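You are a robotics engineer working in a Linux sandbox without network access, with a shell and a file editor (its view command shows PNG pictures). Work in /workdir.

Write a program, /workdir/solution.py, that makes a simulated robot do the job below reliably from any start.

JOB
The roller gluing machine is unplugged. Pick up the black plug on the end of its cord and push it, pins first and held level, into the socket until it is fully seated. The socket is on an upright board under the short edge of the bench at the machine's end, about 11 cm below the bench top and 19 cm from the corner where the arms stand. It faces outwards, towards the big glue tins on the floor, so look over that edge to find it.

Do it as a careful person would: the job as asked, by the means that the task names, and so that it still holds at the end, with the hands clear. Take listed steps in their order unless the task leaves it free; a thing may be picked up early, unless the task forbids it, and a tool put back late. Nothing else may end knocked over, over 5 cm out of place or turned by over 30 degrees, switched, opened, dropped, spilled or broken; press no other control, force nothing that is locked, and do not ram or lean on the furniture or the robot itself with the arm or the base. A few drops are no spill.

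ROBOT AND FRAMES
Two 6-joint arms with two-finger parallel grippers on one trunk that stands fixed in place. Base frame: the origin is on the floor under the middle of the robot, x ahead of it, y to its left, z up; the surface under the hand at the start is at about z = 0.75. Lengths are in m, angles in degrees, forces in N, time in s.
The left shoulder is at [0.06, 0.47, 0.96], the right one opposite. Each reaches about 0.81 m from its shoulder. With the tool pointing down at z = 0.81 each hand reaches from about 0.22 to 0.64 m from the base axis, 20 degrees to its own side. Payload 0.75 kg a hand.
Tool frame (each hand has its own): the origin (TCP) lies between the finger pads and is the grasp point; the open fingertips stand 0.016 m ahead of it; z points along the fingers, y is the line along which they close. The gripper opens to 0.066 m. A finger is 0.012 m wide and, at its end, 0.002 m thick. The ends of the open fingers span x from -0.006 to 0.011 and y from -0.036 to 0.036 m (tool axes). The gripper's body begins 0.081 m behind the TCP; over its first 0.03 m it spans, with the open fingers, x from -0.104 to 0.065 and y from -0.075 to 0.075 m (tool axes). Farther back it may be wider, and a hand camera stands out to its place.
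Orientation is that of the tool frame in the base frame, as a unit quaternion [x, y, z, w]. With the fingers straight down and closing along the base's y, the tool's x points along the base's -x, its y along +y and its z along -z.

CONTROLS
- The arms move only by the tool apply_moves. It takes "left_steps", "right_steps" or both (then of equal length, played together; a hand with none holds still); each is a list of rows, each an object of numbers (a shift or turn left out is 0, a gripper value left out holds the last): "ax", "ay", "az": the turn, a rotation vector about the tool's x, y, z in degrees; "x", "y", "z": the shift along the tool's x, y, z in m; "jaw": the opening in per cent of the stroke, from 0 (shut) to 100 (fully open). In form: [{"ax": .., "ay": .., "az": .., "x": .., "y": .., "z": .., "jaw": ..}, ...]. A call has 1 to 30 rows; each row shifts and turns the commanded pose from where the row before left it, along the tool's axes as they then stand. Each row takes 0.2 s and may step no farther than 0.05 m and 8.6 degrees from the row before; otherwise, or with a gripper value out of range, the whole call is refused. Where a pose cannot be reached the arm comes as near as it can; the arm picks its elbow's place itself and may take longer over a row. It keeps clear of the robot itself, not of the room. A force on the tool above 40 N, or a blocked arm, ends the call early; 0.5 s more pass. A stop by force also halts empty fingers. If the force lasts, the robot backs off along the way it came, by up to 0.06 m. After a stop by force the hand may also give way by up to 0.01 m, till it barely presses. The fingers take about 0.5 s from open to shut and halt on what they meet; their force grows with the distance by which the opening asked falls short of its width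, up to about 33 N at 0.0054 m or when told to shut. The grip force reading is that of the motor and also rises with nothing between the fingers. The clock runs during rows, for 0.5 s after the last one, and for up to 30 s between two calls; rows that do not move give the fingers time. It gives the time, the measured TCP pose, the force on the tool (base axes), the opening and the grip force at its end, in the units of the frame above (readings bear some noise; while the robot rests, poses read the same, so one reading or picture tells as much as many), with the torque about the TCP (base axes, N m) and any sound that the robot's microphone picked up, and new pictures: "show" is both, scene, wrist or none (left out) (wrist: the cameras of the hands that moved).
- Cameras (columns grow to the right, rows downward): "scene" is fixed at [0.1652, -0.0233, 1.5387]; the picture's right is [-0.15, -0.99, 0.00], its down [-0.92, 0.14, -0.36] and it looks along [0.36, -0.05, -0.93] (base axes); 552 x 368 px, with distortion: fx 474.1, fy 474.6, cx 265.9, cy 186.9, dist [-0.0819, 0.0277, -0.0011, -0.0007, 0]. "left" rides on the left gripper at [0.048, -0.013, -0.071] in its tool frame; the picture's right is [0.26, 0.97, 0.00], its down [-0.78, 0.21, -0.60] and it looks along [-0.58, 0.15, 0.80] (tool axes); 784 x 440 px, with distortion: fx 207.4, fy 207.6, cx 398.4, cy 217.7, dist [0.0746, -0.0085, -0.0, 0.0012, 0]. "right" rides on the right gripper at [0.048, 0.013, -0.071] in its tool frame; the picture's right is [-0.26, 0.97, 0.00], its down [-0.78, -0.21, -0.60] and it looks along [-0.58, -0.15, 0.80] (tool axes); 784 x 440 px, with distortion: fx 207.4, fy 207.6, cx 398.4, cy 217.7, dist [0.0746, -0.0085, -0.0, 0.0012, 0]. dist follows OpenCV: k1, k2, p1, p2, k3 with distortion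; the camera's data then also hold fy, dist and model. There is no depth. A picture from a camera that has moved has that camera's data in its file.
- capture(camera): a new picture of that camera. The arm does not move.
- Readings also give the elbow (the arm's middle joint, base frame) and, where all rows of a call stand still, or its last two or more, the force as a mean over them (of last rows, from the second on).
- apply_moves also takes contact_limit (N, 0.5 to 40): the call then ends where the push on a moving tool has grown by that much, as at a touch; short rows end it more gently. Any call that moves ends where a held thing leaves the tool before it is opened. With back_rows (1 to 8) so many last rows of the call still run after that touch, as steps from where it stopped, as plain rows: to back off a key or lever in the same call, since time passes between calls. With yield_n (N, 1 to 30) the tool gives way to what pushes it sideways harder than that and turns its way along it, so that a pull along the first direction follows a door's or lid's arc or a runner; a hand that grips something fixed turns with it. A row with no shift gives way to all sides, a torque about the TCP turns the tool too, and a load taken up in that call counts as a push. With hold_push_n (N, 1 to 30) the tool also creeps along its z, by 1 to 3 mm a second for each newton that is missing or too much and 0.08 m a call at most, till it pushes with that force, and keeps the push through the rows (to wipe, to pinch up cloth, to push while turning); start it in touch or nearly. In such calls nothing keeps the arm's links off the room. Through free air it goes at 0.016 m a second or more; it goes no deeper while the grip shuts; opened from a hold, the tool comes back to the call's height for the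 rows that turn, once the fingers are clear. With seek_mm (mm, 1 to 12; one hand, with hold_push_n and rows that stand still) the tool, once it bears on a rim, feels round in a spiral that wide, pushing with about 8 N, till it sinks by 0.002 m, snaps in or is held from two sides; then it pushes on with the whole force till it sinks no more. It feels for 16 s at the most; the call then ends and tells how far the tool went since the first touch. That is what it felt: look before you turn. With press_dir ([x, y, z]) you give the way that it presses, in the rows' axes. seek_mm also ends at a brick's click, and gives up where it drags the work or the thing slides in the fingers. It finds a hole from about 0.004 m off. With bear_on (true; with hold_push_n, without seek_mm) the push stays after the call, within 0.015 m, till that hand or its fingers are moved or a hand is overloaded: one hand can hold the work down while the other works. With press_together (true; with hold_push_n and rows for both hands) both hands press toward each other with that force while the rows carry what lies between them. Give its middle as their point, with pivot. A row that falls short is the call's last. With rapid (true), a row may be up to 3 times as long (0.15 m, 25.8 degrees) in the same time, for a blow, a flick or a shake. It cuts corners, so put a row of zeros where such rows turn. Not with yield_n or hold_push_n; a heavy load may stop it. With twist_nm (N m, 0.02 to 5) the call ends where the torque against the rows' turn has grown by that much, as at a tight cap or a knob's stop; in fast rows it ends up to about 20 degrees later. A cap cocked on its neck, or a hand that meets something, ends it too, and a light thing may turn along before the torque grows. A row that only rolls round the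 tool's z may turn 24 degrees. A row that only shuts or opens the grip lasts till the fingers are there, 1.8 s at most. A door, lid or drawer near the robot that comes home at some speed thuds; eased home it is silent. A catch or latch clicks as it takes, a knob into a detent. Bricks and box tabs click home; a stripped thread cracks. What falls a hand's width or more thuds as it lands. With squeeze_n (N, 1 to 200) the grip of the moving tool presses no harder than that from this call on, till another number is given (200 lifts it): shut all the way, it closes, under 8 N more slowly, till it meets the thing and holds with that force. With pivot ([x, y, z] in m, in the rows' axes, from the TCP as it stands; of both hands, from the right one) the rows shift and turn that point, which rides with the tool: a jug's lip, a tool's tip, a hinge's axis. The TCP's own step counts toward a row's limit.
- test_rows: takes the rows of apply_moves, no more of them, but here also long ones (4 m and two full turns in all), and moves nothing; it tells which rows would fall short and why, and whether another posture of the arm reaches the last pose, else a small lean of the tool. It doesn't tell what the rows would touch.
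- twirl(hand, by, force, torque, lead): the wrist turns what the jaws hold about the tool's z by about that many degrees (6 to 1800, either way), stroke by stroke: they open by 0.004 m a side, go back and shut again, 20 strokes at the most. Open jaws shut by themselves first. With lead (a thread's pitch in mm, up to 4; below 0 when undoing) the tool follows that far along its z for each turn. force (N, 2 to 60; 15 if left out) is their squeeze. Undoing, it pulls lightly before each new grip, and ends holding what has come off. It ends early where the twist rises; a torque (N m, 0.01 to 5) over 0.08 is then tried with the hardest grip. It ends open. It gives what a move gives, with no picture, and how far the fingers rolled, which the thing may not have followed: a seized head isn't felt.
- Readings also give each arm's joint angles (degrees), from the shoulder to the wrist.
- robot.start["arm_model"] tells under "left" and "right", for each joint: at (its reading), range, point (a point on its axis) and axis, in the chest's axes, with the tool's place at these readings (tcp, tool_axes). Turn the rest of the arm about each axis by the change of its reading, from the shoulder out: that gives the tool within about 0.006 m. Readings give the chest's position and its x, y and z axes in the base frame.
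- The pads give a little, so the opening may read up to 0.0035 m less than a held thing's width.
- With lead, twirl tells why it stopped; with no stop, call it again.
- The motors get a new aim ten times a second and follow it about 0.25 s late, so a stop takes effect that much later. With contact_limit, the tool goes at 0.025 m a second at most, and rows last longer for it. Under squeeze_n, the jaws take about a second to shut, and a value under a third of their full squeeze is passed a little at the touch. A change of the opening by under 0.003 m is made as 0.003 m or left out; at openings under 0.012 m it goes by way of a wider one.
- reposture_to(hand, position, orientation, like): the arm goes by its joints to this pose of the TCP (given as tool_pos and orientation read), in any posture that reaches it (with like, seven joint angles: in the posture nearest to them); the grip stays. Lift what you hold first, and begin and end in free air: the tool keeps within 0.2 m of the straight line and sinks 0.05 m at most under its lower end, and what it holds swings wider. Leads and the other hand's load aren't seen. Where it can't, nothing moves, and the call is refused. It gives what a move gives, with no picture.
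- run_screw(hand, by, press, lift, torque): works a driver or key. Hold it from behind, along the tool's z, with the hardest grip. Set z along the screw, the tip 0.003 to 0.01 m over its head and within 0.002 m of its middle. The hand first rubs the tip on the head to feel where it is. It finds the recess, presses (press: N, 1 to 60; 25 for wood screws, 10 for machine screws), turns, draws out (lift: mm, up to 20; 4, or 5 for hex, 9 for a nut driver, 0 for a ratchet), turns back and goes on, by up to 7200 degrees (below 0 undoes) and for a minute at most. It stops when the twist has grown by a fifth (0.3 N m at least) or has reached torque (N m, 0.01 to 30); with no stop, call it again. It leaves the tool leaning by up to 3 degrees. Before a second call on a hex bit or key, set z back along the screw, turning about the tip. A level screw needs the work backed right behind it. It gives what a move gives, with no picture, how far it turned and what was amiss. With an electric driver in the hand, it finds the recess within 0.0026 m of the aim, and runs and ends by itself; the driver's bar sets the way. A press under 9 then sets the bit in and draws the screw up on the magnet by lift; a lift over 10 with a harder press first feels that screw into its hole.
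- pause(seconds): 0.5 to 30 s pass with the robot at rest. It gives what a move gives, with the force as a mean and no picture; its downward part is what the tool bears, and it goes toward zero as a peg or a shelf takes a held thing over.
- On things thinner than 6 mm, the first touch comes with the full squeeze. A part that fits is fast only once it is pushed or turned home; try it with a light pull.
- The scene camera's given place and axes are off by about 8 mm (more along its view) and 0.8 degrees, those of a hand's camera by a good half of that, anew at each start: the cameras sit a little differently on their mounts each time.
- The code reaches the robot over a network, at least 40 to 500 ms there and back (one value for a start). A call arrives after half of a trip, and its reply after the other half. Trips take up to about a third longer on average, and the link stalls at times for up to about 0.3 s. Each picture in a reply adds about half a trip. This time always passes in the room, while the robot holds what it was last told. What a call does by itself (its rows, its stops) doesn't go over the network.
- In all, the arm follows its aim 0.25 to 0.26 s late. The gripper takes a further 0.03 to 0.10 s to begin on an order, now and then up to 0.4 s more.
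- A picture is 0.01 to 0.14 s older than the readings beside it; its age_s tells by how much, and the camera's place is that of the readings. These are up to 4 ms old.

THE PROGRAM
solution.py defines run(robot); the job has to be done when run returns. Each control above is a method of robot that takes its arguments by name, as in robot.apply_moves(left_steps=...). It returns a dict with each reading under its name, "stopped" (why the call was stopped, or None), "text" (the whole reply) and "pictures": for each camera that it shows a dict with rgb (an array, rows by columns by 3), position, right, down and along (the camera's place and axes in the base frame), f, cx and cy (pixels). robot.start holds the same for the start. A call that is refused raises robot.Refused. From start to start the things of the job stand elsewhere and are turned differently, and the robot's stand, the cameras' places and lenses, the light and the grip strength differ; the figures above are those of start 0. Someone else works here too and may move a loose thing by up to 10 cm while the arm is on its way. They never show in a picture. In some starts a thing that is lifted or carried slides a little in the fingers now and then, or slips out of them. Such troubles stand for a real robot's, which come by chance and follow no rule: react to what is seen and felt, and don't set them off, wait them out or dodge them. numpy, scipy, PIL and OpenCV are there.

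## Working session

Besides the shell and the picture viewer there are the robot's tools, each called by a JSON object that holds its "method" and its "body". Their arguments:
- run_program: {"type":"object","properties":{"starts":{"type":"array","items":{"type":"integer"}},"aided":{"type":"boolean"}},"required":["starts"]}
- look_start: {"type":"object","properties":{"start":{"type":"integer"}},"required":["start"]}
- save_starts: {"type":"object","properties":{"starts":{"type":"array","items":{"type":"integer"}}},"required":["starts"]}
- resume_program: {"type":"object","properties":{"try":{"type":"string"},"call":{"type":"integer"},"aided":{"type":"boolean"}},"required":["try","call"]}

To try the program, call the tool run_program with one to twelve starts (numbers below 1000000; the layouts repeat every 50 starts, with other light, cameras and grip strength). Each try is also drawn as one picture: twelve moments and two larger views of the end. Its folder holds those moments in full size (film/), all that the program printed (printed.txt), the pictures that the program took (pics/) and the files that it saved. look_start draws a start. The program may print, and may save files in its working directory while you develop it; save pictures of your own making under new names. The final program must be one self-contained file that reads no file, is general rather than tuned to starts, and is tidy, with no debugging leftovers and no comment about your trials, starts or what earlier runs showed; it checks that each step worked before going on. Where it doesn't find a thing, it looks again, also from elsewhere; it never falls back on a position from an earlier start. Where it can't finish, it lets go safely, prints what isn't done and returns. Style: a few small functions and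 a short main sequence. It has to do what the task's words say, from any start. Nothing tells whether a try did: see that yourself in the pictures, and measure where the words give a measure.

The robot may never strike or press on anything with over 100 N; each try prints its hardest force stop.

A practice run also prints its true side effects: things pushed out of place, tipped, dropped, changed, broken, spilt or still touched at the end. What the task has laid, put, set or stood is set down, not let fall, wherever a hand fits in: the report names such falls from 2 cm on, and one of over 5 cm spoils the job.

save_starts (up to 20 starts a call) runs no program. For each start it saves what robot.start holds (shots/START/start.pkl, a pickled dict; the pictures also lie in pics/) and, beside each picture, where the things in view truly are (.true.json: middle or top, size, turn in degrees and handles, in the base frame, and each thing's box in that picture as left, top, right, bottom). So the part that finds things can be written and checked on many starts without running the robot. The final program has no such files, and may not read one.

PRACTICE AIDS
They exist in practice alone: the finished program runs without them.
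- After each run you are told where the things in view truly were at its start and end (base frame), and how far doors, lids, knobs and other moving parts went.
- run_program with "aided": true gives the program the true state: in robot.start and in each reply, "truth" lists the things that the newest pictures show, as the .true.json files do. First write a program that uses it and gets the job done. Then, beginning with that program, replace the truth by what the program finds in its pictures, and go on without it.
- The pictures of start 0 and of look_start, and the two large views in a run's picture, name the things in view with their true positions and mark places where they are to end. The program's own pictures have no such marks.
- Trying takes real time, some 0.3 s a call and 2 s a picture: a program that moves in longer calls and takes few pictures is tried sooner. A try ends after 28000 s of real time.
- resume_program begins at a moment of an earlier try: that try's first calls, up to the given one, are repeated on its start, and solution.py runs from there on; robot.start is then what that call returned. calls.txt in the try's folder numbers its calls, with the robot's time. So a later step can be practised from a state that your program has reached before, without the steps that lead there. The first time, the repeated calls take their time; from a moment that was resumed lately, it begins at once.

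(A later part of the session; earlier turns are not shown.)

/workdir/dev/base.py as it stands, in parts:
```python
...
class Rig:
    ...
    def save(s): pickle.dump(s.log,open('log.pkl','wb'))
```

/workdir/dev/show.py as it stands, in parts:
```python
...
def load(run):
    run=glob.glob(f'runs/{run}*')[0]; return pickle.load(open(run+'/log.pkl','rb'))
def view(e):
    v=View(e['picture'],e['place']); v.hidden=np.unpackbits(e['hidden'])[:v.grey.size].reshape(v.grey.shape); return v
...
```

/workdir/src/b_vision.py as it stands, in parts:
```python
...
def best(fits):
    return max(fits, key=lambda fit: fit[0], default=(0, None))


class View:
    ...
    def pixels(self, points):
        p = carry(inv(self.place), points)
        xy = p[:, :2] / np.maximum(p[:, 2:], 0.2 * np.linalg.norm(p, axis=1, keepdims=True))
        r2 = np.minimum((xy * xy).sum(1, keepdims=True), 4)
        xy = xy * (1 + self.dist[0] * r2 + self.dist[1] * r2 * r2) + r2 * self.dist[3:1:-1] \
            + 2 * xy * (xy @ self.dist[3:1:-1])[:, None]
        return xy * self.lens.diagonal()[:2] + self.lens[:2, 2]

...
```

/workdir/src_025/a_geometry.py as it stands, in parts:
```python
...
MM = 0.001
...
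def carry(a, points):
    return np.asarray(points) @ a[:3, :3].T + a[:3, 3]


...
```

```bash
cd /workdir && grep -n 'press_home\|^   finger\|^   tips 0\|!!' runs/030_start29/debug.txt | grep -v ' plug \| socket ' | sed 's/press_home>//' | cut -c1-230 | head -60; cat dev/kin.py | head -40; cat dev/reach3.py
```

```text
107:  c63 relax left p[533.4  -2.9 683.6] q[ 42.1  68.   62.   60.3  11.  -64.6] lag[-0.1 -0.9  0.1  0.1 -0.2 -0.5] w9.7 F[-1.4  0.6  1.1] {'rest': 1}
108:  c64 grip left p[534.   -2.3 683.6] q[ 42.1  68.   61.8  57.6  11.  -62. ] lag[-0.1 -0.8  0.2  2.8 -0.3 -3.1] w29.7 F[-5.4  3.5  3.1] {'jaw': 45, 'rest': 2}
109:  c65 go>reach>lead_to left p[520.2  36.2 701.7] q[ 40.   59.7  73.9  56.4  12.5 -62.6] lag[-0.1 -2.4  1.2  0.9 -0.6 -1. ] w29.7 F[  9.8  -8.3 -15.1] {'stride': 0.01}
110:  c66 go>reach>lead_to left p[523.7  37.7 663.2] q[ 43.2  65.1  72.9  36.5  -1.2 -86.8] lag[ 0.1  0.7 -0.4 -3.9 -0.5  3.1] w65.7 F[-9.   3.8 11.4] {'jaw': 100}
112:   tips 0.79 [-0.3  1.  -7.1 -0.8  0.4  1.7] T-7/93
113:  c68 go>reach>lead_to left p[528.5  20.  653.6] q[ 43.8  69.   66.8  33.9   0.2 -85.4] lag[ 0.1  0.6 -0.3  3.9 -0.3 -4.2] w65.7 F[-9.6  1.9 11.4] {'stride': 0.01}
115:   tips 0.78 [-0.4  1.  -7.5 -1.1  0.9  1.8] T-7/93
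116:  c70 push>grip left p[528.2  20.3 652.5] q[ 43.8  69.1  66.8  21.5   0.2 -72.9] lag[  0.    0.5  -0.3  16.4  -0.2 -16.7] w0.0 F[-9.8  2.  12.2] {'jaw': 0, 'rest': 2}
117:  c71 push>go>reach>lead_to left p[529.3  12.8 655.7] q[ 44.3  69.5  65.6  39.1  -0.5 -90.2] lag[  0.1   0.4   0.1 -18.2  -0.8  17.9] w0.0 F[-8.5  3.5 13.7] {'stride': 0.01}
118:  c72 push>go>reach>lead_to left p[527.5  14.  653.7] q[ 44.4  69.5  66.1  27.6  -0.6 -78.5] lag[ 0.   0.4  0.8 -6.6 -0.8  6.1] w0.0 F[4.3 0.4 2.4] {'stride': 0.01}
119:   finger [-1.5 -1.2 38.4  3.6 -3.1  0. ]
120:  c73 push>press left p[525.6  11.4 654.4] q[ 44.6  69.5  66.   22.8  -0.6 -73.8] lag[ 0.7  0.1 -0.7  4.5 -0.2 -4.9] w0.0 F[-9.9  4.5 11.1] {'rest': 2}
121:   finger 6 [-3.6 -1.8 35.9  3.6 -2.8 -0.1]
122:  c74 push>press left p[529.4   5.4 661.1] q[ 44.8  69.5  64.8  38.6  -0.5 -89.8] lag[  1.6  -0.4   0.  -16.   -0.5  15.8] w0.0 F[-10.9   7.6  13.7] {'rest': 2}
123:   finger 12 [-0.3 -8.6 29.4  2.9 -2.5 -0.8]
124:  c75 push>press left p[529.8   4.4 662.1] q[ 44.7  69.5  64.5  -2.3  -0.2 -48.7] lag[  2.8  -0.8  -0.7  40.9  -0.1 -41. ] w0.0 F[-10.5  11.3  13.6] {'rest': 2}
125:   finger 17 [ 0.  -9.6 28.3  2.7 -2.5 -0.6]
126:  c76 push>relax left p[529.4   5.  661.3] q[  44.7   69.6   64.5   61.     0.2 -112.1] lag[ -0.   -0.9   0.2 -63.3  -0.7  63.4] w0.0 F[-7.7  0.9  2.7] {'rest': 1}
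127:  c77 push>go>reach>lead_to left p[524.8  29.9 672.8] q[ 43.3  64.5  71.9  45.3   0.4 -97. ] lag[ -0.1  -2.3   0.7  15.2  -0.3 -15.6] w0.0 F[ 11.7  -4.4 -16.2] {'stride': 0.01}
128:  c78 push>grip left p[524.1  30.6 672.5] q[ 43.3  64.4  72.2  47.4   0.5 -99.2] lag[ -0.1  -2.2   0.5  13.1  -0.3 -13.3] w65.7 F[ 11.3  -4.1 -15.8] {'jaw': 100, 'rest': 2}
130:   tips 0.76 [ -0.4  -0.  -14.3  -0.5   0.3   1.1] T-14/90
131:  c80 go>reach>lead_to left p[529.6  13.9 656.6] q[ 44.   69.3  65.5  31.7   0.9 -83.1] lag[  0.1   0.6  -0.1  15.9  -0.4 -16.2] w65.7 F[-10.8   3.6  12.7] {'stride': 0.01}
133:   tips 0.75 [ -0.4   0.1 -14.2  -0.3   0.4   1.1] T-14/90
134:  c82 push>grip left p[529.2  13.8 656. ] q[ 44.   69.4  65.4  39.2   1.  -90.6] lag[ 0.1  0.6 -0.1  8.4 -0.5 -8.7] w0.0 F[-7.9  2.1 10.6] {'jaw': 0, 'rest': 2}
135:  c83 push>go>reach>lead_to left p[527.5   9.2 657.8] q[ 44.6  69.4  65.3  21.3   0.2 -72.7] lag[  0.1   0.5  -0.1  18.   -0.7 -18. ] w0.0 F[-6.   1.5  8.4] {'stride': 0.01}
136:  c84 push>go>reach>lead_to left p[527.3   8.9 657.9] q[ 44.6  69.4  65.4  31.4   0.  -82.6] lag[ 0.1  0.5 -0.2  7.9 -0.5 -8.1] w0.0 F[-7.6  2.7 11.2] {'stride': 0.01}
137:  c85 push>go>reach>lead_to left p[526.9   8.3 658.1] q[ 44.7  69.4  65.4  31.9   0.  -82.9] lag[-0.   0.5 -0.2  7.4 -0.1 -7.8] w0.0 F[-7.7  2.  10.4] {'stride': 0.01}
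138:  c86 push>go>reach>lead_to left p[526.9   8.3 658.1] q[ 44.7  69.4  65.4  32.4  -0.2 -83.5] lag[-0.3  0.6 -0.4  6.9  0.2 -7.1] w0.0 F[-3.9  2.2  7.2] {'stride': 0.01}
139:  c87 push>go>reach>lead_to left p[526.4   8.7 657.7] q[ 44.6  69.4  65.3  27.4   0.6 -78.5] lag[ -0.3   0.6  -0.4  11.9  -0.2 -12.2] w0.0 F[-11.4   2.   12.6] {'stride': 0.01}
140:   finger [-2.8 -5.  33.1  3.7 -2.8  0.3]
141:  c88 push>press left p[525.9   4.7 659.9] q[ 45.   69.4  65.2  29.9  -0.2 -80.9] lag[ 0.6  0.3 -0.6 -2.6 -0.6  2.3] w0.0 F[-9.7  5.3 13.5] {'rest': 2}
142:   finger 6 [-3.5 -7.3 28.9  3.2 -2.7 -0.4]
143:  c89 push>press left p[527.4   4.3 660.7] q[ 44.8  69.5  64.7  29.    0.3 -80. ] lag[ 2.  -0.2 -0.7  0.8 -0.4 -1. ] w0.0 F[-12.   10.6  15. ] {'rest': 2}
144:   finger 12 [-2.1 -8.1 28.4  3.  -2.6 -0.3]
145:  c90 push>press left p[529.6   4.1 663. ] q[ 44.8  69.4  64.8   5.1  -0.5 -56. ] lag[  2.8  -0.5  -1.2  23.8  -0.4 -24.1] w0.0 F[-11.7  14.2  16.5] {'rest': 2}
146:   finger 17 [  0.2 -10.6  28.    2.6  -2.9  -0.8]
147:  c91 push>press left p[530.6   3.8 664. ] q[ 44.8  69.4  64.7  24.8  -0.7 -75.4] lag[  3.6  -0.9  -1.3 -19.9  -0.7  19.4] w0.0 F[-10.4  16.4  15.1] {'rest': 2}
148:   finger 22 [  1.2 -11.7  27.6   2.4  -3.2  -0.9]
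149:  !! 92 push>press>drive None snap []
150:  c92 push>press left p[531.8   0.8 667.1] q[ 44.9  69.4  64.2  28.9  -0.8 -79.7] lag[ 4.3 -1.3 -1.3 -4.3  0.1  4.1] w0.0 F[-6.7 14.8 10.7] {'rest': 2}
151:   finger 27 [  2.2 -14.9  24.4   2.1  -3.   -1.4]
152:  c93 push>relax left p[533.9   0.6 668.3] q[ 44.7  69.5  63.7  19.2  -0.2 -69.9] lag[ 0.1 -1.   0.7  9.7 -0.8 -9.8] w0.0 F[-9.3  2.8  4.9] {'rest': 1}
153:  c94 push>go>reach>lead_to left p[530.1  25.3 680.5] q[ 43.5  64.4  71.5  21.4  -1.2 -72.6] lag[-0.3 -2.2  0.7 -2.6 -0.6  2.4] w0.0 F[ 14.5  -6.1 -15.6] {'stride': 0.01}
154:  c95 push>grip left p[530.5  26.6 681.2] q[ 43.5  64.2  71.8  22.2  -1.3 -73.2] lag[-0.2 -2.   0.4 -3.4 -0.5  3. ] w66.0 F[ 13.5  -5.9 -15.5] {'jaw': 100, 'rest': 2}
156:   tips 0.69 [  0.1  -0.3 -19.2  -0.7   0.2   0.8] T-19/90
class Chain:
    def __init__(s,start,h):
        m=start['arm_model'][h]; keep=[0,1,3,4,5,6]; s.keep=keep
        C=np.array(start['chest axes']); c=np.array(start['chest position'])
        s.at=np.array(m['at'])[keep]; s.axis=np.array(m['axis'])[keep]@C; s.axis/=np.linalg.norm(s.axis,axis=1)[:,None]
        s.point=np.array(m['point'])[keep]@C+c; s.range=np.array(m['range'])[keep]
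        s.tcp=np.array(m['tcp'])@C+c; s.axes=Rot.from_matrix((np.array(m['tool_axes'])@C).T).as_matrix()
    def fk(s,q):
        R=np.eye(3);p=np.zeros(3);A=[];P=[]
        for a,pt,Ri in zip(s.axis,s.point,rot(s.axis*(q-s.at)[:,None])):
            A.append(R@a);P.append(R@pt+p); p=p+R@(pt-Ri@pt); R=R@Ri
        t=R@s.tcp+p; A=np.array(A)
        return t,R@s.axes,np.vstack([np.cross(A,t-np.array(P)).T,A.T])
    def ik(s,p,R,q):
        q=np.array(q,float)
        for i in range(80):
            t,M,J=s.fk(q); e=np.r_[p-t,Rot.from_matrix(R@M.T).as_rotvec()]
            if np.abs(e).max()<1e-6: return q
            d=np.degrees(np.linalg.solve(J.T@J+1e-5*np.eye(6),J.T@e)); q=q+d*min(1,15/np.abs(d).max())
            q[2]=max(q[2],3)
        return None
def rows_along(poses):
    rows=[]
    for (p0,R0),(p1,R1) in zip(poses,poses[1:]):
        d=R0.T@(p1-p0); a=Rot.from_matrix(R0.T@R1).as_rotvec(degrees=True)
        rows.append(dict(zip(('x','y','z','ax','ay','az'),map(float,[*d,*a]))))
    return rows
def joint_rows(ch,q0,q1,step=0.04,turn=7.5):
    n=1
    while True:
        rows=rows_along([ch.fk(q0+(q1-q0)*t)[:2] for t in np.linspace(0,1,n+1)])
        if all(np.linalg.norm([r['x'],r['y'],r['z']])<step and np.linalg.norm([r['ax'],r['ay'],r['az']])<turn for r in rows): return rows
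        n+=1
exec(open('dev/base.py').read()); exec(open('dev/kin.py').read())
d=pickle.load(open('shots/0/start.pkl','rb')); ch=Chain(d,'left')
print(ch.range.T); print(ch.point); print(ch.tcp, ch.at)
for x,y in ((0.43,0.048),(0.48,-0.002),(0.48,-0.052),(0.53,-0.002),(0.53,-0.052)):
  for name,dy,dz in (('boot',0.011+0.012+0.012,0.027),('push',0.011+0.024,0.004),('pushhi',0.011+0.024,0.012)):
    print(x,y,name)
    for A in (0,15,30,43):
        out=[]
        for e in (25,30,35,40,45,50,55,60):
            E,a=np.radians([e,A]); dd=[np.cos(E)*np.sin(a),-np.cos(E)*np.cos(a),-np.sin(E)]
            R=frame(dd,[0,0,1]); tip=np.array([x,y+dy,0.64+dz])
            q=ch.ik(tip-R@[0.0025,0,0.016],R,[30,60,70,90,30,40])
            out.append('   --    ' if q is None else '%4.1f/%3d '%(q[1],q[4]))
        print('   A',A,*out)
```

```bash
cd /workdir && for r in 029_start12 029_start16 029_start17 029_start18 029_start19 029_start20 029_start21 029_start22 030_start27 030_start0 028_start58 028_start53; do echo $r; grep 'push>press\|^   finger\|!!.*push' runs/$r/debug.txt | sed 's/press_home>//; s/push>press left//; s/{.*}//; s/w0.0//' | tr -s ' ' | awk '/finger \[/{print; next} /!!/{printf "SNAP "; next} /finger/{print; next} {printf "%s", $0}' | cut -c1-200 | tail -5; done
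```

```text
029_start12
 finger [-1.3 1.4 35.2 1.7 0.8 3.3]
 c67 p[419.2 51.2 650.5] q[ 45.5 57.8 91.9 114.2 11.9 -162.1] lag[ 0.6 0.1 -0.4 0.9 0.4 -1.3] F[-5.6 13.7 10.9]  finger 6 [-1.7 0.8 33.2 1.5 1. 3.3]
 c68 p[419.7 47. 652.9] q[ 45.7 57.8 91.3 111.9 11.9 -159.9] lag[ 1.3 -0.2 -0.6 3. 0.7 -3.2] F[-6.8 20.6 12.6]  finger 12 [-1.3 -1.7 29. 1.3 1.4 3.2]
 c69 p[423.4 43.7 655.1] q[ 45.7 57.9 90.4 111.3 11.8 -158.9] lag[ 2.3 -0.4 -1. 1.7 0.9 -1.8] F[-6.8 28.2 14.6]  finger 17 [ 2.4 -4. 25.6 0.9 1.1 3. ]
SNAP  c70 p[427.3 41.3 657.8] q[ 45.7 57.9 89.7 110.3 11.2 -157.6] lag[ 3.2 -0.5 -1.3 1.9 1.6 -2.1] F[-4.4 34.4 15.3]  finger 22 [ 6.4 -6.8 23.1 0.8 0.6 2.6]
029_start16
 finger [-0.9 1.2 37.5 1.2 0. 1.4]
 c72 p[509.5 41.9 643.8] q[ 37.2 68.6 68.2 71.5 21.3 -131.4] lag[ 0.6 0.1 0.2 0.6 0.1 -1. ] F[-9.3 12.7 10.1]  finger 6 [-2.2 1.4 33.3 1. 0.1 1.4]
 c73 p[507.4 35.9 645.8] q[ 37.8 68.7 67.7 71.1 21.3 -130.8] lag[ 1.5 -0. -0.2 1.3 0.3 -1.3] F[-10.9 19.2 11.6]  finger 12 [-3.4 -0.4 26.9 0.8 0.5 1.3]
 c74 p[510.6 34.1 646.2] q[ 37.8 69.1 66.7 70.2 21.2 -129.7] lag[ 3. -0.3 -0.3 2. 0.3 -1.5] F[-11.8 27.5 12.8]  finger 17 [ 0.1 -0.8 25.6 0.8 0.3 0.9]
SNAP  c75 p[511. 30.3 648.6] q[ 38. 69.1 66.1 69.5 21.3 -128.8] lag[ 3.8 -0.6 -0.3 1.9 0.6 -1.4] F[-12.9 31.5 12.9]  finger 22 [ 1.1 -3.1 21.7 0.5 0.4 0.8]
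029_start17
 finger [-0.5 0.3 38.5 2.1 1.5 3.4]
 c65 p[430.2 64.2 653.3] q[ 44. 57. 93. 118. 11.4 -166.5] lag[ 0.7 0.3 -0.5 0. 0.6 0.3] F[-3.9 9.9 7.9]  finger 6 [-0.8 -0.4 36.9 2. 1.7 3.1]
 c66 p[429.4 58.6 656. ] q[ 44.3 57. 92.5 117.9 11.9 -166.2] lag[ 1.3 -0. -0.7 1.3 0.6 -1.1] F[-4.6 14.4 9.4]  finger 12 [-1.9 -3.2 31.1 1.2 2.1 3. ]
 c67 p[434.4 54.9 658.6] q[ 44.3 57.2 91.5 117.5 11.5 -165.3] lag[ 2.4 -0.1 -1. 1.7 1.2 -1.5] F[-6. 26.5 13.4]  finger 17 [ 3.1 -6. 27.1 0.7 1.6 2.7]
SNAP  c68 p[435.8 51.6 659.4] q[ 44.5 57.4 90.8 117.3 11.5 -164.8] lag[ 3.3 -0.5 -1.5 1.4 1.2 -1. ] F[-5.8 32.6 14.8]  finger 22 [ 4.3 -6.8 23.7 0.4 1.5 2.6]
029_start18
 finger [-0.8 -0.4 30.2 0. 0.9 -0.1]
 c80 p[486.3 110.1 656.8] q[ 35.1 58. 92.4 122.4 17. -175.9] lag[ 0.8 1.4 -1. -0.5 -0. 1.4] F[-10.6 14.7 11.4]  finger 6 [-0.6 -0.5 29. 0.2 1. -0.5]
 c81 p[489. 110.1 658. ] q[ 35.1 58. 92.1 122.4 16.6 -175.5] lag[ 1.9 1.1 -1.2 -0. 0.7 0.9] F[-8.8 21. 11.8]  finger 12 [ 2.1 -1.7 28.7 0.2 0.5 -0.6]
 c82 p[489.3 109.6 658.5] q[ 35.1 58. 92. 122.8 16.6 -175.7] lag[ 2.6 0.7 -1.6 -0.4 1. 1.1] F[-10.2 27.7 11.3]  finger 17 [ 2.4 -2.2 28.2 0. 0.4 -0.6]
SNAP  c83 p[491.2 105.8 661.5] q[ 35.3 57.9 91.6 123.5 16.7 -176.2] lag[ 3.2 0.5 -1.6 -1. 1.3 1.6] F[-5.8 27.1 9.7]  finger 22 [ 4. -5.3 24. -0.5 0.4 -1. ]
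029_start19
 finger [ 0. 0.5 36.9 1. 0.9 0.3]
 c94 p[474.7 42.4 657.6] q[ 40.5 62.2 80.6 93.2 16.3 -144.7] lag[ 0.7 1.2 -0.6 0.1 0.4 0.9] F[-7. 12.4 9.7]  finger 6 [-1.5 -0.2 33.9 1. 1.2 -0.1]
 c95 p[475.3 37.9 660.3] q[ 40.8 62.2 80.2 94.2 16.2 -145.4] lag[ 1.5 1. -0.9 0.1 0.7 1.1] F[-8.4 19.9 12.1]  finger 12 [-0.9 -2.7 29.2 0.5 1.3 -0.5]
 c96 p[480. 36.3 663.1] q[ 40.8 62.2 79.5 94.5 15.7 -145.4] lag[ 2.7 0.9 -1.3 0.7 1.3 0.5] F[-8.9 29.1 15.1]  finger 17 [ 3.9 -5.8 27.4 0.3 0.7 -1.1]
SNAP  c97 p[482.1 32.6 666.3] q[ 40.9 62.3 78.8 94.2 15.7 -144.8] lag[ 3.6 0.6 -1.2 1.3 1.4 -0.1] F[-8.8 32.5 13.3]  finger 22 [ 5.9 -8.9 23.5 -0.2 0.7 -1.3]
029_start20
 finger [-1. -0.6 37.7 1. 1.7 3.2]
 c69 p[413.5 57.2 644.6] q[ 46.3 57.7 93. 119.6 9.7 -170.8] lag[ 0.6 0.3 -0.3 0.4 0.7 -0.4] F[-4.9 12.5 11.7]  finger 6 [-1.6 1.3 36.6 1.5 1.7 3.1]
 c70 p[413.1 51.5 647.2] q[ 46.7 57.7 92.4 118.5 9.9 -169.6] lag[ 1.2 -0.1 -0.3 2. 0.8 -1.8] F[-3.6 16. 11.7]  finger 12 [-1.9 -1.8 30.9 1. 2.1 2.8]
 c71 p[415.3 49.5 646.5] q[ 46.7 58.1 91.6 116.3 9.5 -167.3] lag[ 2.3 -0.3 -0.9 3.2 1.2 -2.7] F[-4.7 24. 14.5]  finger 17 [ 0.3 -1.1 28.9 1.1 2. 2.8]
SNAP  c72 p[415.8 44.4 649.1] q[ 47. 58.1 90.9 115.6 9.7 -166.2] lag[ 2.9 -0.5 -1.1 1.8 1.1 -1.4] F[-2.8 28.9 13.6]  finger 22 [ 1. -4.1 23.8 0.5 2. 2.7]
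029_start21
 finger [-0.7 0.2 38. -0.2 -0.2 0.4]
 c66 p[475.3 8.7 654.6] q[ 45.5 64.9 74.4 84.9 7.7 -134.9] lag[ 0.7 0.3 -0.6 -0.3 -0.1 0. ] F[-3.6 10.1 12.3]  finger 6 [-0.6 -2.2 34.4 -0.4 -0. -0. ]
 c67 p[476.3 4.6 657.8] q[ 45.7 64.9 73.8 84. 7.7 -134. ] lag[ 1.6 0.3 -1.1 0.9 0.2 -0.9] F[-4. 16. 14.8]  finger 12 [ 0.6 -5.5 30.3 -0.8 0.1 -0.4]
 c68 p[478.2 2.8 657.8] q[ 45.8 65.2 73. 82.9 7.6 -132.5] lag[ 2.7 0. -1.5 1.3 0.4 -1.4] F[-2.4 22.1 17.8]  finger 17 [ 2.6 -5.5 28.5 -1. -0.2 -0.4]
SNAP  c69 p[480.6 -1.2 660.8] q[ 46. 65.4 72.2 82.3 7.3 -132.2] lag[ 3.4 -0.3 -1.4 0.6 0.9 -0.3] F[-1.2 24.8 18. ]  finger 22 [ 5.2 -8.6 24.5 -1.2 -0.1 -1.2]
029_start22
 finger [-1.4 0.9 36.4 1.2 0.4 1.3]
 c66 p[463.5 40.4 651. ] q[ 42.4 62.1 81.4 90.2 13.2 -146.4] lag[ 0.5 0.2 -0.5 0.1 0.3 -0.1] F[-6.3 11.6 11.9]  finger 6 [-3.1 -0.2 32. 1. 0.7 1.2]
 c67 p[464.6 37.1 652. ] q[ 42.5 62.3 80.7 90. 13.2 -146. ] lag[ 1.8 -0. -0.8 0.8 0.5 -0.7] F[-8.3 19.6 13.8]  finger 12 [-1.7 -1.3 28.7 0.6 0.6 1. ]
 c68 p[466. 36. 652.6] q[ 42.5 62.4 80.4 90.1 13.2 -146.1] lag[ 2.8 -0.2 -1.3 0.6 0.8 -0. ] F[-7.8 27.4 15.2]  finger 17 [-0.1 -1.9 27.7 0.6 0.7 0.8]
SNAP  c69 p[464.6 31.7 654. ] q[ 42.9 62.4 80.1 90.8 13.2 -146.7] lag[ 3.3 -0.4 -1.5 0.1 1.1 0.5] F[-3.5 27.8 12.8]  finger 22 [-1.2 -3.4 23.3 0.3 1. 0.5]
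030_start27
 finger [ 0.2 -0.1 39.1 1.3 -0.2 0.9]
 c96 p[479.6 9.3 654.5] q[ 44.1 65.7 71.2 63.6 12.6 -108.8] lag[ 0.8 0. -0.3 0.2 -0.3 0.1] F[-3.8 8.5 7. ]  finger 6 [-0.8 -0.7 36.5 1.2 0.2 0.6]
 c97 p[477.2 3.2 657. ] q[ 44.6 65.7 70.9 65.5 12.4 -110.4] lag[ 1.3 -0.2 -1. -1.1 0. 1.4] F[-6.5 14.7 9.9]  finger 12 [-3.6 -3. 30.3 0.6 0.6 0.3]
 c98 p[482.8 -0.4 661.4] q[ 44.6 65.9 69.7 64.1 12.3 -108.8] lag[ 2.5 -0.2 -1.1 2.1 0. -1.5] F[-8.4 24.2 14.4]  finger 17 [ 1.8 -7.7 26.2 0.1 0.3 -0.4]
SNAP  c99 p[486.8 -2.8 662.2] q[ 44.5 66.4 68.5 63. 12.1 -107.3] lag[ 3.5 -0.6 -1.2 1.9 0.3 -1.3] F[-8.5 30.8 16.1]  finger 22 [ 5.8 -8.7 23.6 -0.3 -0.2 -0.6]
030_start0
 finger [-0.2 1.3 38.2 0.6 -0.1 0.6]
 c232 p[516.1 52.7 649.3] q[ 38.9 65.8 72.3 67.5 12. -124.6] lag[ 0.5 0.1 -0. -0.9 -0. 0.5] F[-0.1 3.7 1.8]  finger 6 [-2.1 0.7 34.7 0.4 -0.1 0.4]
 c233 p[514.6 48.2 650.6] q[ 39.4 65.8 71.9 66.6 11.9 -123.3] lag[ 1.4 0. -0.4 1.2 0.1 -1.5] F[-5.6 14. 10.4]  finger 12 [-3.4 -0.9 30.2 0.2 0. 0.4]
 c234 p[517.1 46.4 651.2] q[ 39.4 66.2 71.2 66.5 11.9 -123.4] lag[ 2.6 -0.2 -0.8 0.3 0.1 -0.1] F[-5.3 20.7 14.9]  finger 17 [-0.7 -1.6 28.4 0. 0. 0. ]
SNAP  c235 p[516.9 41.8 653.9] q[ 39.8 66.1 70.6 64.6 11.9 -121.4] lag[ 3.2 -0.2 -0.8 2.4 0.5 -2. ] F[-5.1 23.9 14.1]  finger 22 [-0.6 -4.5 23.9 -0. 0.3 -0.3]
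028_start58
 finger [-1.1 1.3 35.9 1.5 0.8 2.3]
 c95 p[470.7 50. 649.9] q[ 41. 62. 80.8 82. 13.8 -140.6] lag[ 1.2 -0.2 0.2 2.6 -0.1 -2.6] F[-6.6 13. 10.1]  finger 6 [ 0.1 0.2 33.8 1.6 0.8 2.2]
 c96 p[470.3 45.9 651.3] q[ 41.4 62.1 80.2 79.8 13.7 -138.2] lag[ 2. -0.4 0. 3.2 0.2 -3.1] F[-8.1 20.1 14.2]  finger 12 [ 0.2 -1.4 29.7 1.6 0.9 2.2]
 c97 p[470.6 44.6 651.3] q[ 41.6 62.2 79.8 78.2 13.4 -136.3] lag[ 3. -0.5 -0.7 2.8 0.6 -2.4] F[-8. 27.7 14.8]  finger 17 [ 0.6 -1.3 28.5 1.9 0.8 2.1]
SNAP  c98 p[470.3 40.1 652.9] q[ 42. 62.3 79. 75.5 13.5 -133.4] lag[ 3.7 -0.8 -0.5 4. 0.6 -3.5] F[-8.3 31.3 15.6]  finger 22 [ 0.8 -3.1 24. 1.8 0.9 2.2]
028_start53
 finger [-0.1 0.6 39.2 2. 0.1 2.2]
 c127 p[472.9 53.2 653. ] q[ 40.7 61.5 81.8 85.3 13.5 -137.7] lag[ 0.6 0.1 -0.3 0.5 0.3 -0.7] F[-6.1 11.1 9.7]  finger 6 [-2.5 0.9 36.5 2. 0.4 2.2]
 c128 p[473.6 47.9 656.2] q[ 41. 61.5 80.9 83.7 13.9 -136.1] lag[ 1.6 -0.2 -0.2 2.4 0.2 -2.4] F[-7.3 15.5 10.2]  finger 12 [-1.8 -2.3 31. 1.6 0.8 2.1]
 c129 p[476.8 45.5 658.7] q[ 41. 61.6 80.6 86. 13.6 -138.1] lag[ 2.7 -0.1 -1.2 -1.2 0.6 1.4] F[-5.8 23.9 13.3]  finger 17 [ 1.6 -5. 28.5 1. 0.5 1.5]
SNAP  c130 p[477.4 41. 659.8] q[ 41.4 61.8 80. 87.2 13.3 -139.2] lag[ 3.3 -0.5 -1.1 -0.2 1.1 0.6] F[-5.4 28.3 14.8]  finger 22 [ 2.4 -6.1 24. 0.7 0.5 0.9]
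```

View /workdir/runs/030_start9/film.png

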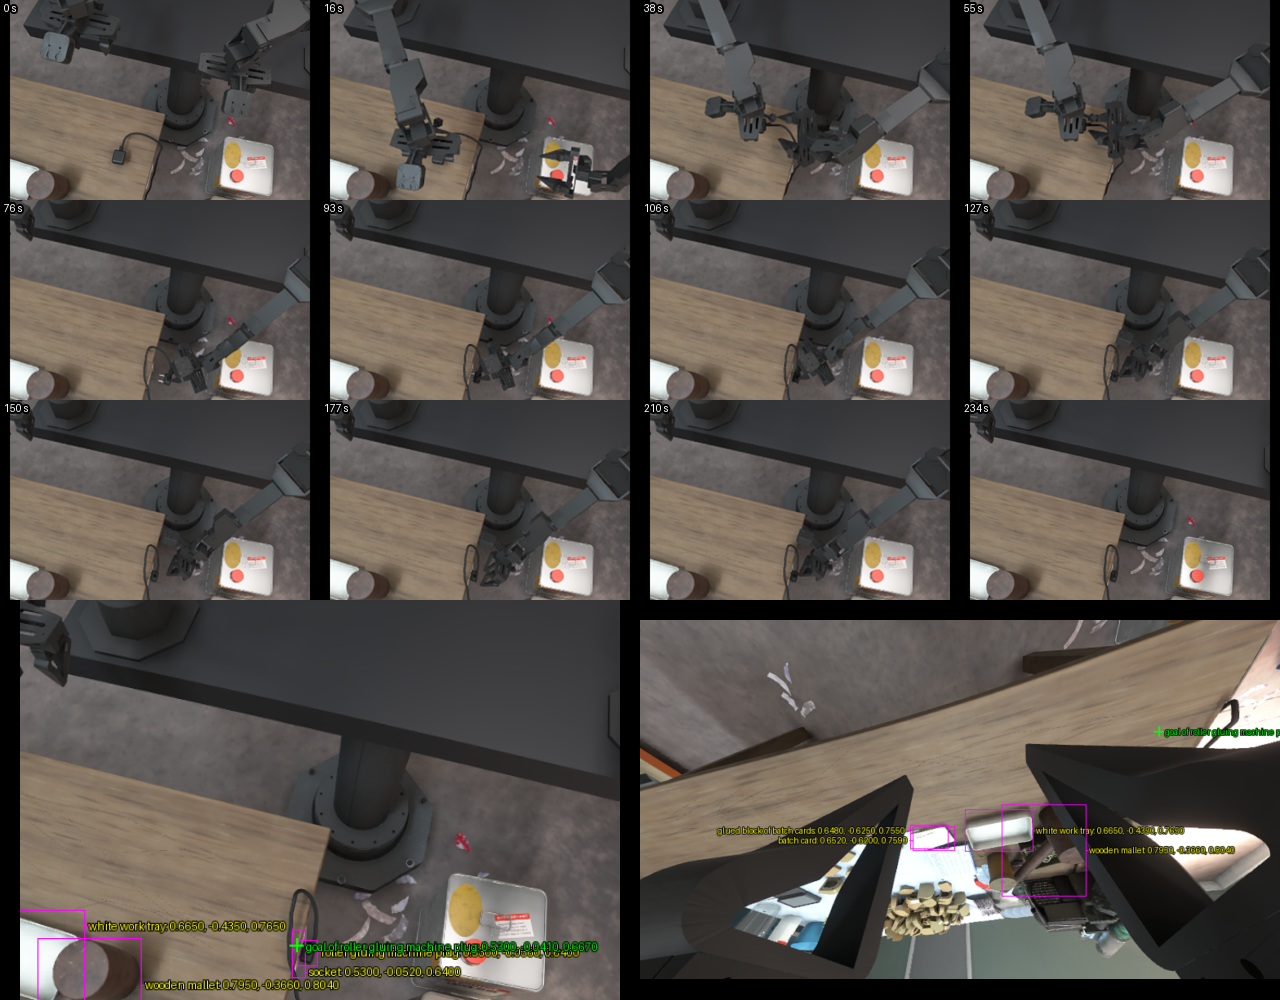

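```bash
cd /workdir && ls runs/030_start9/film runs/030_start9/pics | head -80; tail -5 runs/030_start9/calls.txt; sed -n 85,95p runs/030_start9/calls.txt | cut -c1-400; python - <<'EOF'
import pickle
d=pickle.load(open('shots/9/start.pkl','rb'))
print(d['arm_model']['left']); print(d['chest position'], d['chest axes'])
EOF
```

```text
runs/030_start9/film:
00_0s.png
01_16s.png
02_38s.png
03_55s.png
04_76s.png
05_93s.png
06_106s.png
07_127s.png
08_150s.png
09_177s.png
10_210s.png
11_234s.png

runs/030_start9/pics:
000_left.json
000_left.png
000_right.json
000_right.png
000_scene.json
000_scene.png
004_left.json
004_left.png
005_scene.json
005_scene.png
007_right.json
007_right.png
011_right.json
011_right.png
013_right.json
013_right.png
025_left.json
025_left.png
028_left.json
028_left.png
030_left.json
030_left.png
037_left.json
037_left.png
044_left.json
044_left.png
048_left.json
048_left.png
054_left.json
054_left.png
057_left.json
057_left.png
059_left.json
059_left.png
062_left.json
062_left.png
064_left.json
064_left.png
065_left.json
065_left.png
068_left.json
068_left.png
070_left.json
070_left.png
072_left.json
072_left.png
075_left.json
075_left.png
077_left.json
077_left.png
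079_left.json
079_left.png
082_left.json
082_left.png
084_left.json
084_left.png
087_left.json
087_left.png
089_left.json
089_left.png
091_left.json
091_left.png
094_left.json
094_left.png
100_left.json
172 229.2 s apply_moves
173 230.4 s apply_moves
174 231.8 s apply_moves
175 232.8 s apply_moves
176 234.2 s apply_moves
85 116.1 s apply_moves
86 117.9 s apply_moves
87 118.8 s apply_moves
88 120.0 s apply_moves
89 121.2 s apply_moves
90 122.5 s apply_moves
91 123.7 s apply_moves
92 124.9 s apply_moves
93 126.2 s apply_moves
94 127.4 s apply_moves
95 128.8 s apply_moves
{'at': [53.26, 23.53, 0.0, 69.59, -0.04, 87.56, 53.14], 'range': [[-175.0, 175.0], [-104.0, 70.0], [0.0, 0.0], [2.0, 178.0], [-175.0, 175.0], [-105.0, 126.0], [-175.0, 175.0]], 'point': [[0.06, 0.47, -0.048], [0.06, 0.47, 0.0], [0.06, 0.47, 0.0], [0.1643, 0.3303, 0.2513], [0.2838, 0.1702, 0.2404], [0.3435, 0.0902, 0.2349], [0.3428, 0.0913, 0.1302]], 'axis': [[0.0, 0.0, -1.0], [0.8014, 0.5982, 0.0], [0.0, 0.0, 0.0], [0.8014, 0.5982, 0.0], [-0.5973, 0.8002, 0.0545], [0.8014, 0.5982, 0.0006], [0.0066, -0.01, 0.9999]], 'slides': [False, False, False, False, False, False, False], 'tcp': [0.3423, 0.0922, 0.0352], 'tool_axes': [[-1.0, 0.0014, 0.0059], [0.0014, 0.9999, 0.01], [-0.0058, 0.01, -0.9999]]}
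[0.0001, 0.0, 0.9599] [[1.0, 0.0004, 0.0], [-0.0004, 1.0, 0.0], [0.0, 0.0, 1.0]]
```

```bash
cd /workdir && cat dev/hsearch.py | head -60; cat dev/hand.py | head -40; cat dev/show.py; grep -n '#' runs/030_start9/debug.txt | grep 'inspect' | cut -c1-150 | head -20; cat shots/9/pics/000_scene.true.json | python -c "
import json,sys
d=json.load(sys.stdin)
for t in (d if isinstance(d,list) else d.get('things',d)): print(t)" | head -30
```

```text
import sys; sys.argv=sys.argv[:1]; __name__='x'
exec(open('dev/hand.py').read())
d=pickle.load(open('shots/0/start.pkl','rb')); cl,cr=Chain(d,'left'),Chain(d,'right')
L=hand('left',0.014)[0]; R=hand('right',0.018)[0]
def margin(ch,T):
    best=(-99,None)
    for q in ch.postures(T):
        m=min(q[2]-15,66-q[1],abs(q[4])-15,(165-abs(q[3]))/2,(165-abs(q[5]))/2,100-abs(q[4]))
        if m>best[0]: best=(m,q)
    return best
S=shift(0.48,0.009+0.035,0.64)@turn(x=-90)
print('socket',[np.round(q) for q in cl.postures(S@GL(50,30))])
out=[]
for yaw in range(0,360,15):
  for tilt in (-60,-45,-30,-15,0,15,30):
    for roll in (-60,-45,-30,-15,0,15,30,45):
        Rm=turn(z=yaw)@turn(x=tilt)@turn(y=roll)
        if (Rm@GL(50,30))[2,2]>-0.4 or (Rm@GR(45,1))[2,2]>-0.35 or (Rm@GR(0,1))[2,2]>-0.35: continue
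        H=shift(0.42,-0.09,0.82)@Rm
        ml,ql=margin(cl,H@GL(50,30))
        if ml<0: continue
        mr=[margin(cr,H@GR(l,c)) for l in (0,35) for c in (-1,1)]
        low=min(carry(H@GL(50,30),L)[:,2].min(),*[carry(H@GR(l,c),R)[:,2].min() for l in (0,45) for c in (1,-1)])
        out.append((min(ml,*[m[0] for m in mr[::2]]),yaw,tilt,roll,np.round(ql),[int(m[0]) for m in mr],round(low,3),np.round(-Rm[:3,1],2),np.round(-Rm[:3,2],2),mr[0][1]))
out.sort(key=lambda a:-a[0])
for o in out[:40]: print('%.0f'%o[0],*o[1:-1],None if o[-1] is None else np.round(o[-1]))
exec(open('dev/tools.py').read())
from scipy.spatial import cKDTree
def frustum(a,b):
    a=np.array(a);b=np.array(b);P=[]
    for t in np.linspace(0,1,int(abs(a[4]-b[4])/0.004)+2):
        x0,x1,y0,y1,z=a+(b-a)*t
        X,Y=np.meshgrid(np.linspace(x0,x1,int(abs(x1-x0)/0.004)+2),np.linspace(y0,y1,int(abs(y1-y0)/0.004)+2))
        P.append(np.c_[X.ravel(),Y.ravel(),np.full(X.size,z)])
    return np.vstack(P)
def box(x0,x1,y0,y1,z0,z1): return frustum((x0,x1,y0,y1,z0),(x0,x1,y0,y1,z1))
def hand(h,w):
    parts={}
    for s in (1,-1):
        parts[f'f{s}']=np.vstack([frustum((-0.0022,0.008,s*w,s*(w+0.002),0.016),(-0.018,0.018,s*(w+0.004),s*(w+0.02),-0.03)),frustum((-0.018,0.018,s*(w+0.004),s*(w+0.02),-0.03),(-0.03,0.026,s*(w+0.005),s*(w+0.028),-0.07)),box(-0.018,0.018,s*(w+0.005),s*(w+0.028),-0.07,-0.095)])
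    parts['rail']=box(-0.022,0.022,-0.075,0.075,-0.081,-0.12)
    parts['motor']=box(-0.025,0.025,-0.025,0.025,-0.12,-0.22)
    c=-0.013 if h=='left' else 0.013
    parts['cube']=np.vstack([box(0.04,0.065,c-0.012,c+0.012,-0.067,-0.092),box(0.02,0.05,c-0.004,c+0.004,-0.085,-0.10)])
    parts['housing']=np.vstack([box(-0.104,-0.05,-0.025,0.025,-0.095,-0.15),box(-0.06,-0.02,-0.018,0.018,-0.11,-0.15)])
    return np.vstack(list(parts.values())),np.concatenate([[k]*len(v) for k,v in parts.items()])
def clear(L,TL,R,TR,skip=0.0):
    ka=L[0][:,2]<-skip; kb=R[0][:,2]<-skip
    d,i=cKDTree(carry(TR,R[0][kb])).query(carry(TL,L[0][ka])); j=d.argmin()
    return round(d[j]*1000),L[1][ka][j],R[1][kb][i[j]]
def GR(lam,cam,y=0.004): return shift(0,y,-0.006)@turn(x=-lam)@aim((0,0,-1),(0,cam,0))@shift(-0.003,0,-0.016)
def GL(e,A):
    E,a=np.radians([e,A]); return shift(0,-0.0235,0)@aim((np.cos(E)*np.sin(a),np.sin(E),-np.cos(E)*np.cos(a)),(0,1,0))@shift(-0.0079,0,-0.016)
if __name__=='__main__':
    print(GR(20,1)[:3,2])
    L=hand('left',0.014); R=hand('right',0.018); Ro=hand('right',0.026)
    for e,A in ((30,43),(35,43),(45,30),(55,30),(55,43),(35,60),(45,20)):
        print(e,A,' | '.join('%2d %-7s %-7s %2d'%(*clear(L,GL(e,A),R,GR(lam,cam),0.02),clear(L,GL(e,A),Ro,GR(lam,cam),-1)[0]) for lam in (0,15,30) for cam in (1,-1)))
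exec(open('dev/tools.py').read())
def load(run):
    run=glob.glob(f'runs/{run}*')[0]; return pickle.load(open(run+'/log.pkl','rb'))
def view(e):
    v=View(e['picture'],e['place']); v.hidden=np.unpackbits(e['hidden'])[:v.grey.size].reshape(v.grey.shape); return v
def tile(e,label,W=390,r=None):
    v=view(e); far=np.linalg.norm(e['at'][:3,3]-v.place[:3,3]); r=r or {'plug':0.05,'socket':0.075,'tips':0.06}[e['name']]
    h=r/far*v.lens[0,0]; items=[(e['shape'],e['at'],(0,255,0))]
    if e['name']=='plug': items.append(([(p,1) for p in PINS]+[(BODY,None)],e['at'],(0,0,255)))
    return draw(v,items,half=(h,h*0.8),k=W/2/h,text=f"{label} {e['who'].split('>')[0]} {e['score']:.2f}")
if __name__=='__main__':
    I=[]
    for a in sys.argv[2:]:
        run,_,sel=a.partition(':'); L=load(run)
        idx=[i for i,e in enumerate(L) if (not sel and e['name']!='tips') or any(s and (s==str(i) or s==str(i-len(L)) or (not s.lstrip('-').isdigit() and s in e['who'] and e['name']!='tips')) for s in sel.split(','))]
        I+=[tile(L[i],f'{run[-3:]}#{i}',1950//int(sys.argv[1])) for i in idx]
    mont(I,int(sys.argv[1]),w=1950//int(sys.argv[1]))
144:c83 t114 #53 press_home>inspect>follow socket 0.74 at [514.6 -47.2 631.7] [-36.8 -86.6 -29.9] d [-2.5  2.7  1.  -0.6 -0.1  0.2] (0.1s) 
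147:c85 t116 #54 press_home>inspect>follow socket 0.78 at [514.8 -48.  631.7] [-27.1 -85.7 -19.6] d [ 0.3 -0.  -0.9  1.1  0.6  0.2] (0.1s) 
169:c98 t133 #55 press_home>inspect>follow socket 0.70 at [515.7 -46.5 628.2] [-21.3 -84.8 -13.7] d [0.7 3.6 1.4 1.  0.1 0.2] (0.1s) 
172:c100 t135 #56 press_home>inspect>follow socket 0.78 at [516.1 -45.1 630.1] [-28.  -85.8 -20.7] d [ 0.3 -1.7  1.7 -1.1 -0.4 -0.2] (0.1s) 
195:c114 t153 #57 press_home>inspect>follow socket 0.78 at [515.2 -46.1 629.5] [-34.1 -86.8 -27.3] d [-0.8  0.5 -1.2 -1.1 -0.5  0. ] (0.1s) 
198:c116 t155 #58 press_home>inspect>follow socket 0.77 at [516.3 -44.5 629.8] [-31.5 -86.5 -24.7] d [ 0.9 -0.2  1.7  0.3  0.   0. ] (0.1s) 
223:c132 t175 #59 press_home>inspect>follow socket 0.75 at [516.9 -46.2 628.1] [-22.6 -85.4 -15.5] d [ 0.7  1.7 -1.7  1.2  0.3  0.2] (0.1s) 
226:c134 t177 #60 press_home>inspect>follow socket 0.77 at [517.7 -45.2 629.8] [-26.6 -85.7 -19.6] d [ 0.8 -1.6  1.2 -0.4 -0.2 -0.2] (0.1s) 
248:c147 t194 #61 press_home>inspect>follow socket 0.74 at [518.1 -45.8 628. ] [-24.  -85.2 -17. ] d [ 0.4  1.8 -0.7  0.5  0.1  0. ] (0.1s) 
251:c149 t197 #62 press_home>inspect>follow socket 0.77 at [518.5 -45.5 629.2] [-22.8 -85.1 -15.8] d [ 0.3 -1.1  0.5  0.2 -0.   0.1] (0.1s) 
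277:c166 t217 #63 press_home>inspect>follow socket 0.72 at [518.2 -44.  628. ] [-29.2 -85.8 -22.2] d [-0.5  1.3  1.3 -0.8  0.1 -0.3] (0.1s) 
{'name': 'roller gluing machine plug', 'centre': [0.523, -0.135, 0.771], 'size': [0.036, 0.04, 0.043], 'yaw': -85.0, 'tilt': 6, 'foot_top_z': [0.748, 0.795], 'box': [187, 268, 214, 304]}
{'name': 'socket', 'centre': [0.53, -0.052, 0.64], 'size': [0.084, 0.084, 0.022], 'yaw': -180.0, 'tilt': 90, 'foot_top_z': [0.598, 0.682], 'box': [250, 303, 262, 347]}
{'name': 'wooden mallet', 'centre': [0.795, -0.366, 0.804], 'size': [0.399, 0.078, 0.12], 'yaw': 151.0, 'tilt': 3, 'foot_top_z': [0.733, 0.874], 'box': [16, 311, 111, 384]}
```

```bash
cd /workdir && python - <<'EOF'
exec(open('dev/show.py').read().split("if __name__")[0])
L=load('030_start9')
from PIL import Image
ims=[np.uint8(L[i]['picture']['rgb']) for i in (53,58)]
f=np.array(Image.open('runs/030_start9/film/07_127s.png').convert('RGB')); print(f.shape)
top=np.hstack(ims); f=cv2.resize(f,None,fx=top.shape[1]/f.shape[1]*0.75,fy=top.shape[1]/f.shape[1]*0.75)
f=np.pad(f,((0,0),(0,top.shape[1]-f.shape[1]),(0,0)))
Image.fromarray(np.vstack([top,f])).save('/tmp/a.png')
EOF
```

```text
(400, 640, 3)
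```

View /tmp/a.png

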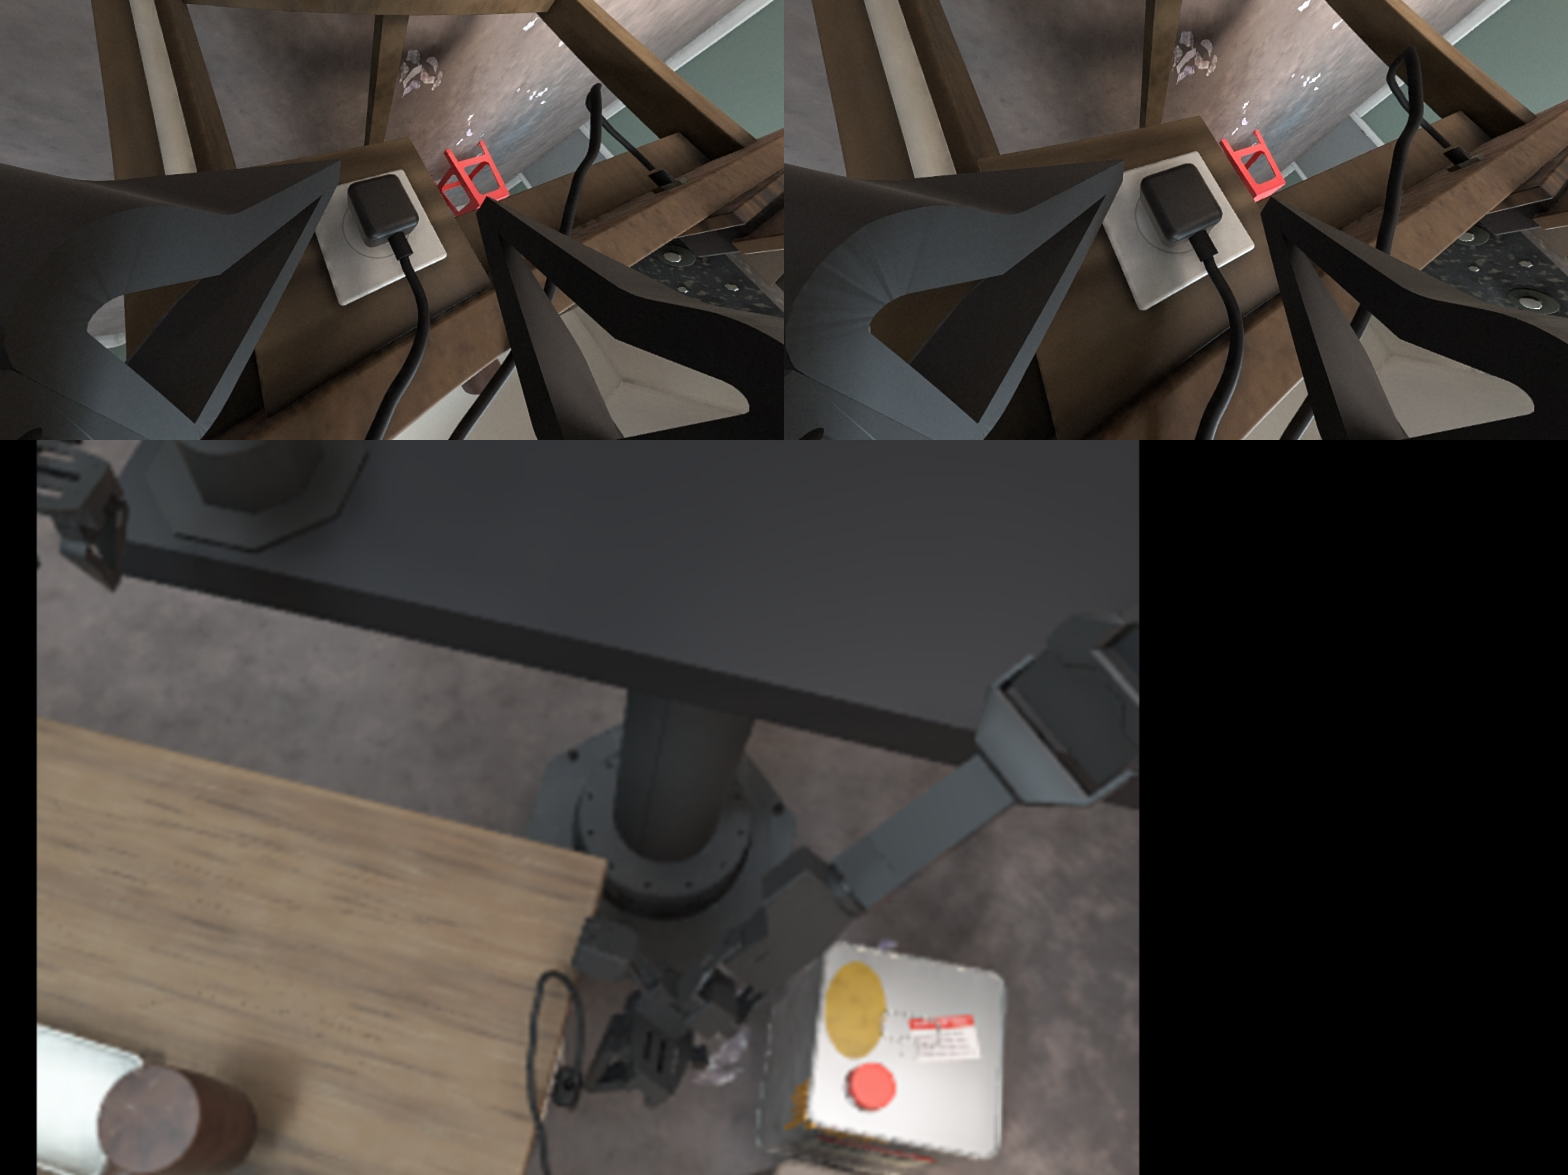

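```bash
cd /workdir && cat dev/tools.py | head -40; python - <<'EOF'
exec(open('dev/show.py').read().split("if __name__")[0])
from PIL import Image
ims=[]
for run,sel in (('030_start9',53),('030_start9',1),('029_start12',1),('029_start12',-2)):
    L=load(run); e=L[sel]
    if sel==1: e=best([(x['score'],x) for x in L[:4] if x['name']=='socket'])[1]
    if e['name']!='socket': e=L[-1]
    v=view(e); im=cv2.resize(np.uint8(np.clip(v.rgb*1.6,0,255)),None,fx=1.25,fy=1.25).copy()
    for out,col in ((-10,(255,0,0)),(0,(0,255,0)),(10,(0,255,255))):
        P=carry(e['at'],np.array([(x,-110,out) for x in np.arange(-190,300,10)])*MM)
        for u in v.pixels(P)*1.25: cv2.circle(im,tuple(np.int32(u)),1,col,-1)
    ims.append(im)
Image.fromarray(np.vstack([np.hstack(ims[:2]),np.hstack(ims[2:])])).save('/tmp/a.png')
EOF
```

```text
import glob,json,pickle,sys
exec(open('src/a_geometry.py').read()); exec(open('src/b_vision.py').read())
sys.path.insert(0,'dev'); from mont import mont
np.set_printoptions(precision=4,suppress=True,linewidth=200)
def tool(r,h): return pose(Rotation.from_quat(r[h+'_orientation']).as_matrix(),r[h+'_tool_pos'])
def truth(r,name='roller gluing machine plug'):
    for t in r.get('truth') or []:
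        if t['name']==name: return t
def draw(v,items,centre=None,half=(70,55),k=4,text='',gamma=0.7):
    """items: (shape,at,hidden,colour)"""
    if centre is None: centre=v.pixels([items[0][1][:3,3]])[0]
    M=np.float32([[k,0,k*(half[0]-centre[0])],[0,k,k*(half[1]-centre[1])]])
    im=cv2.warpAffine(v.rgb[...,::-1],M,(int(2*half[0]*k),int(2*half[1]*k)),flags=cv2.INTER_CUBIC)
    im=np.ascontiguousarray((255*(np.clip(im,0,255)/255)**gamma).astype('u1'))
    for shape,at,col in items:
        P,n,s=v.outline(shape,at)
        if len(P):
            for u in v.pixels(carry(at,P))@M[:,:2].T+M[:,2]: cv2.circle(im,(int(round(u[0]*8)),int(round(u[1]*8))),6,col,-1,cv2.LINE_AA,3)
    cv2.putText(im,text,(4,14),0,0.45,(0,255,255),1); return im
def ypr(T):
    return np.round(Rotation.from_matrix(T[:3,:3]).as_euler('ZXY',degrees=True),1)
exec(open('src/c_arm.py').read())
```

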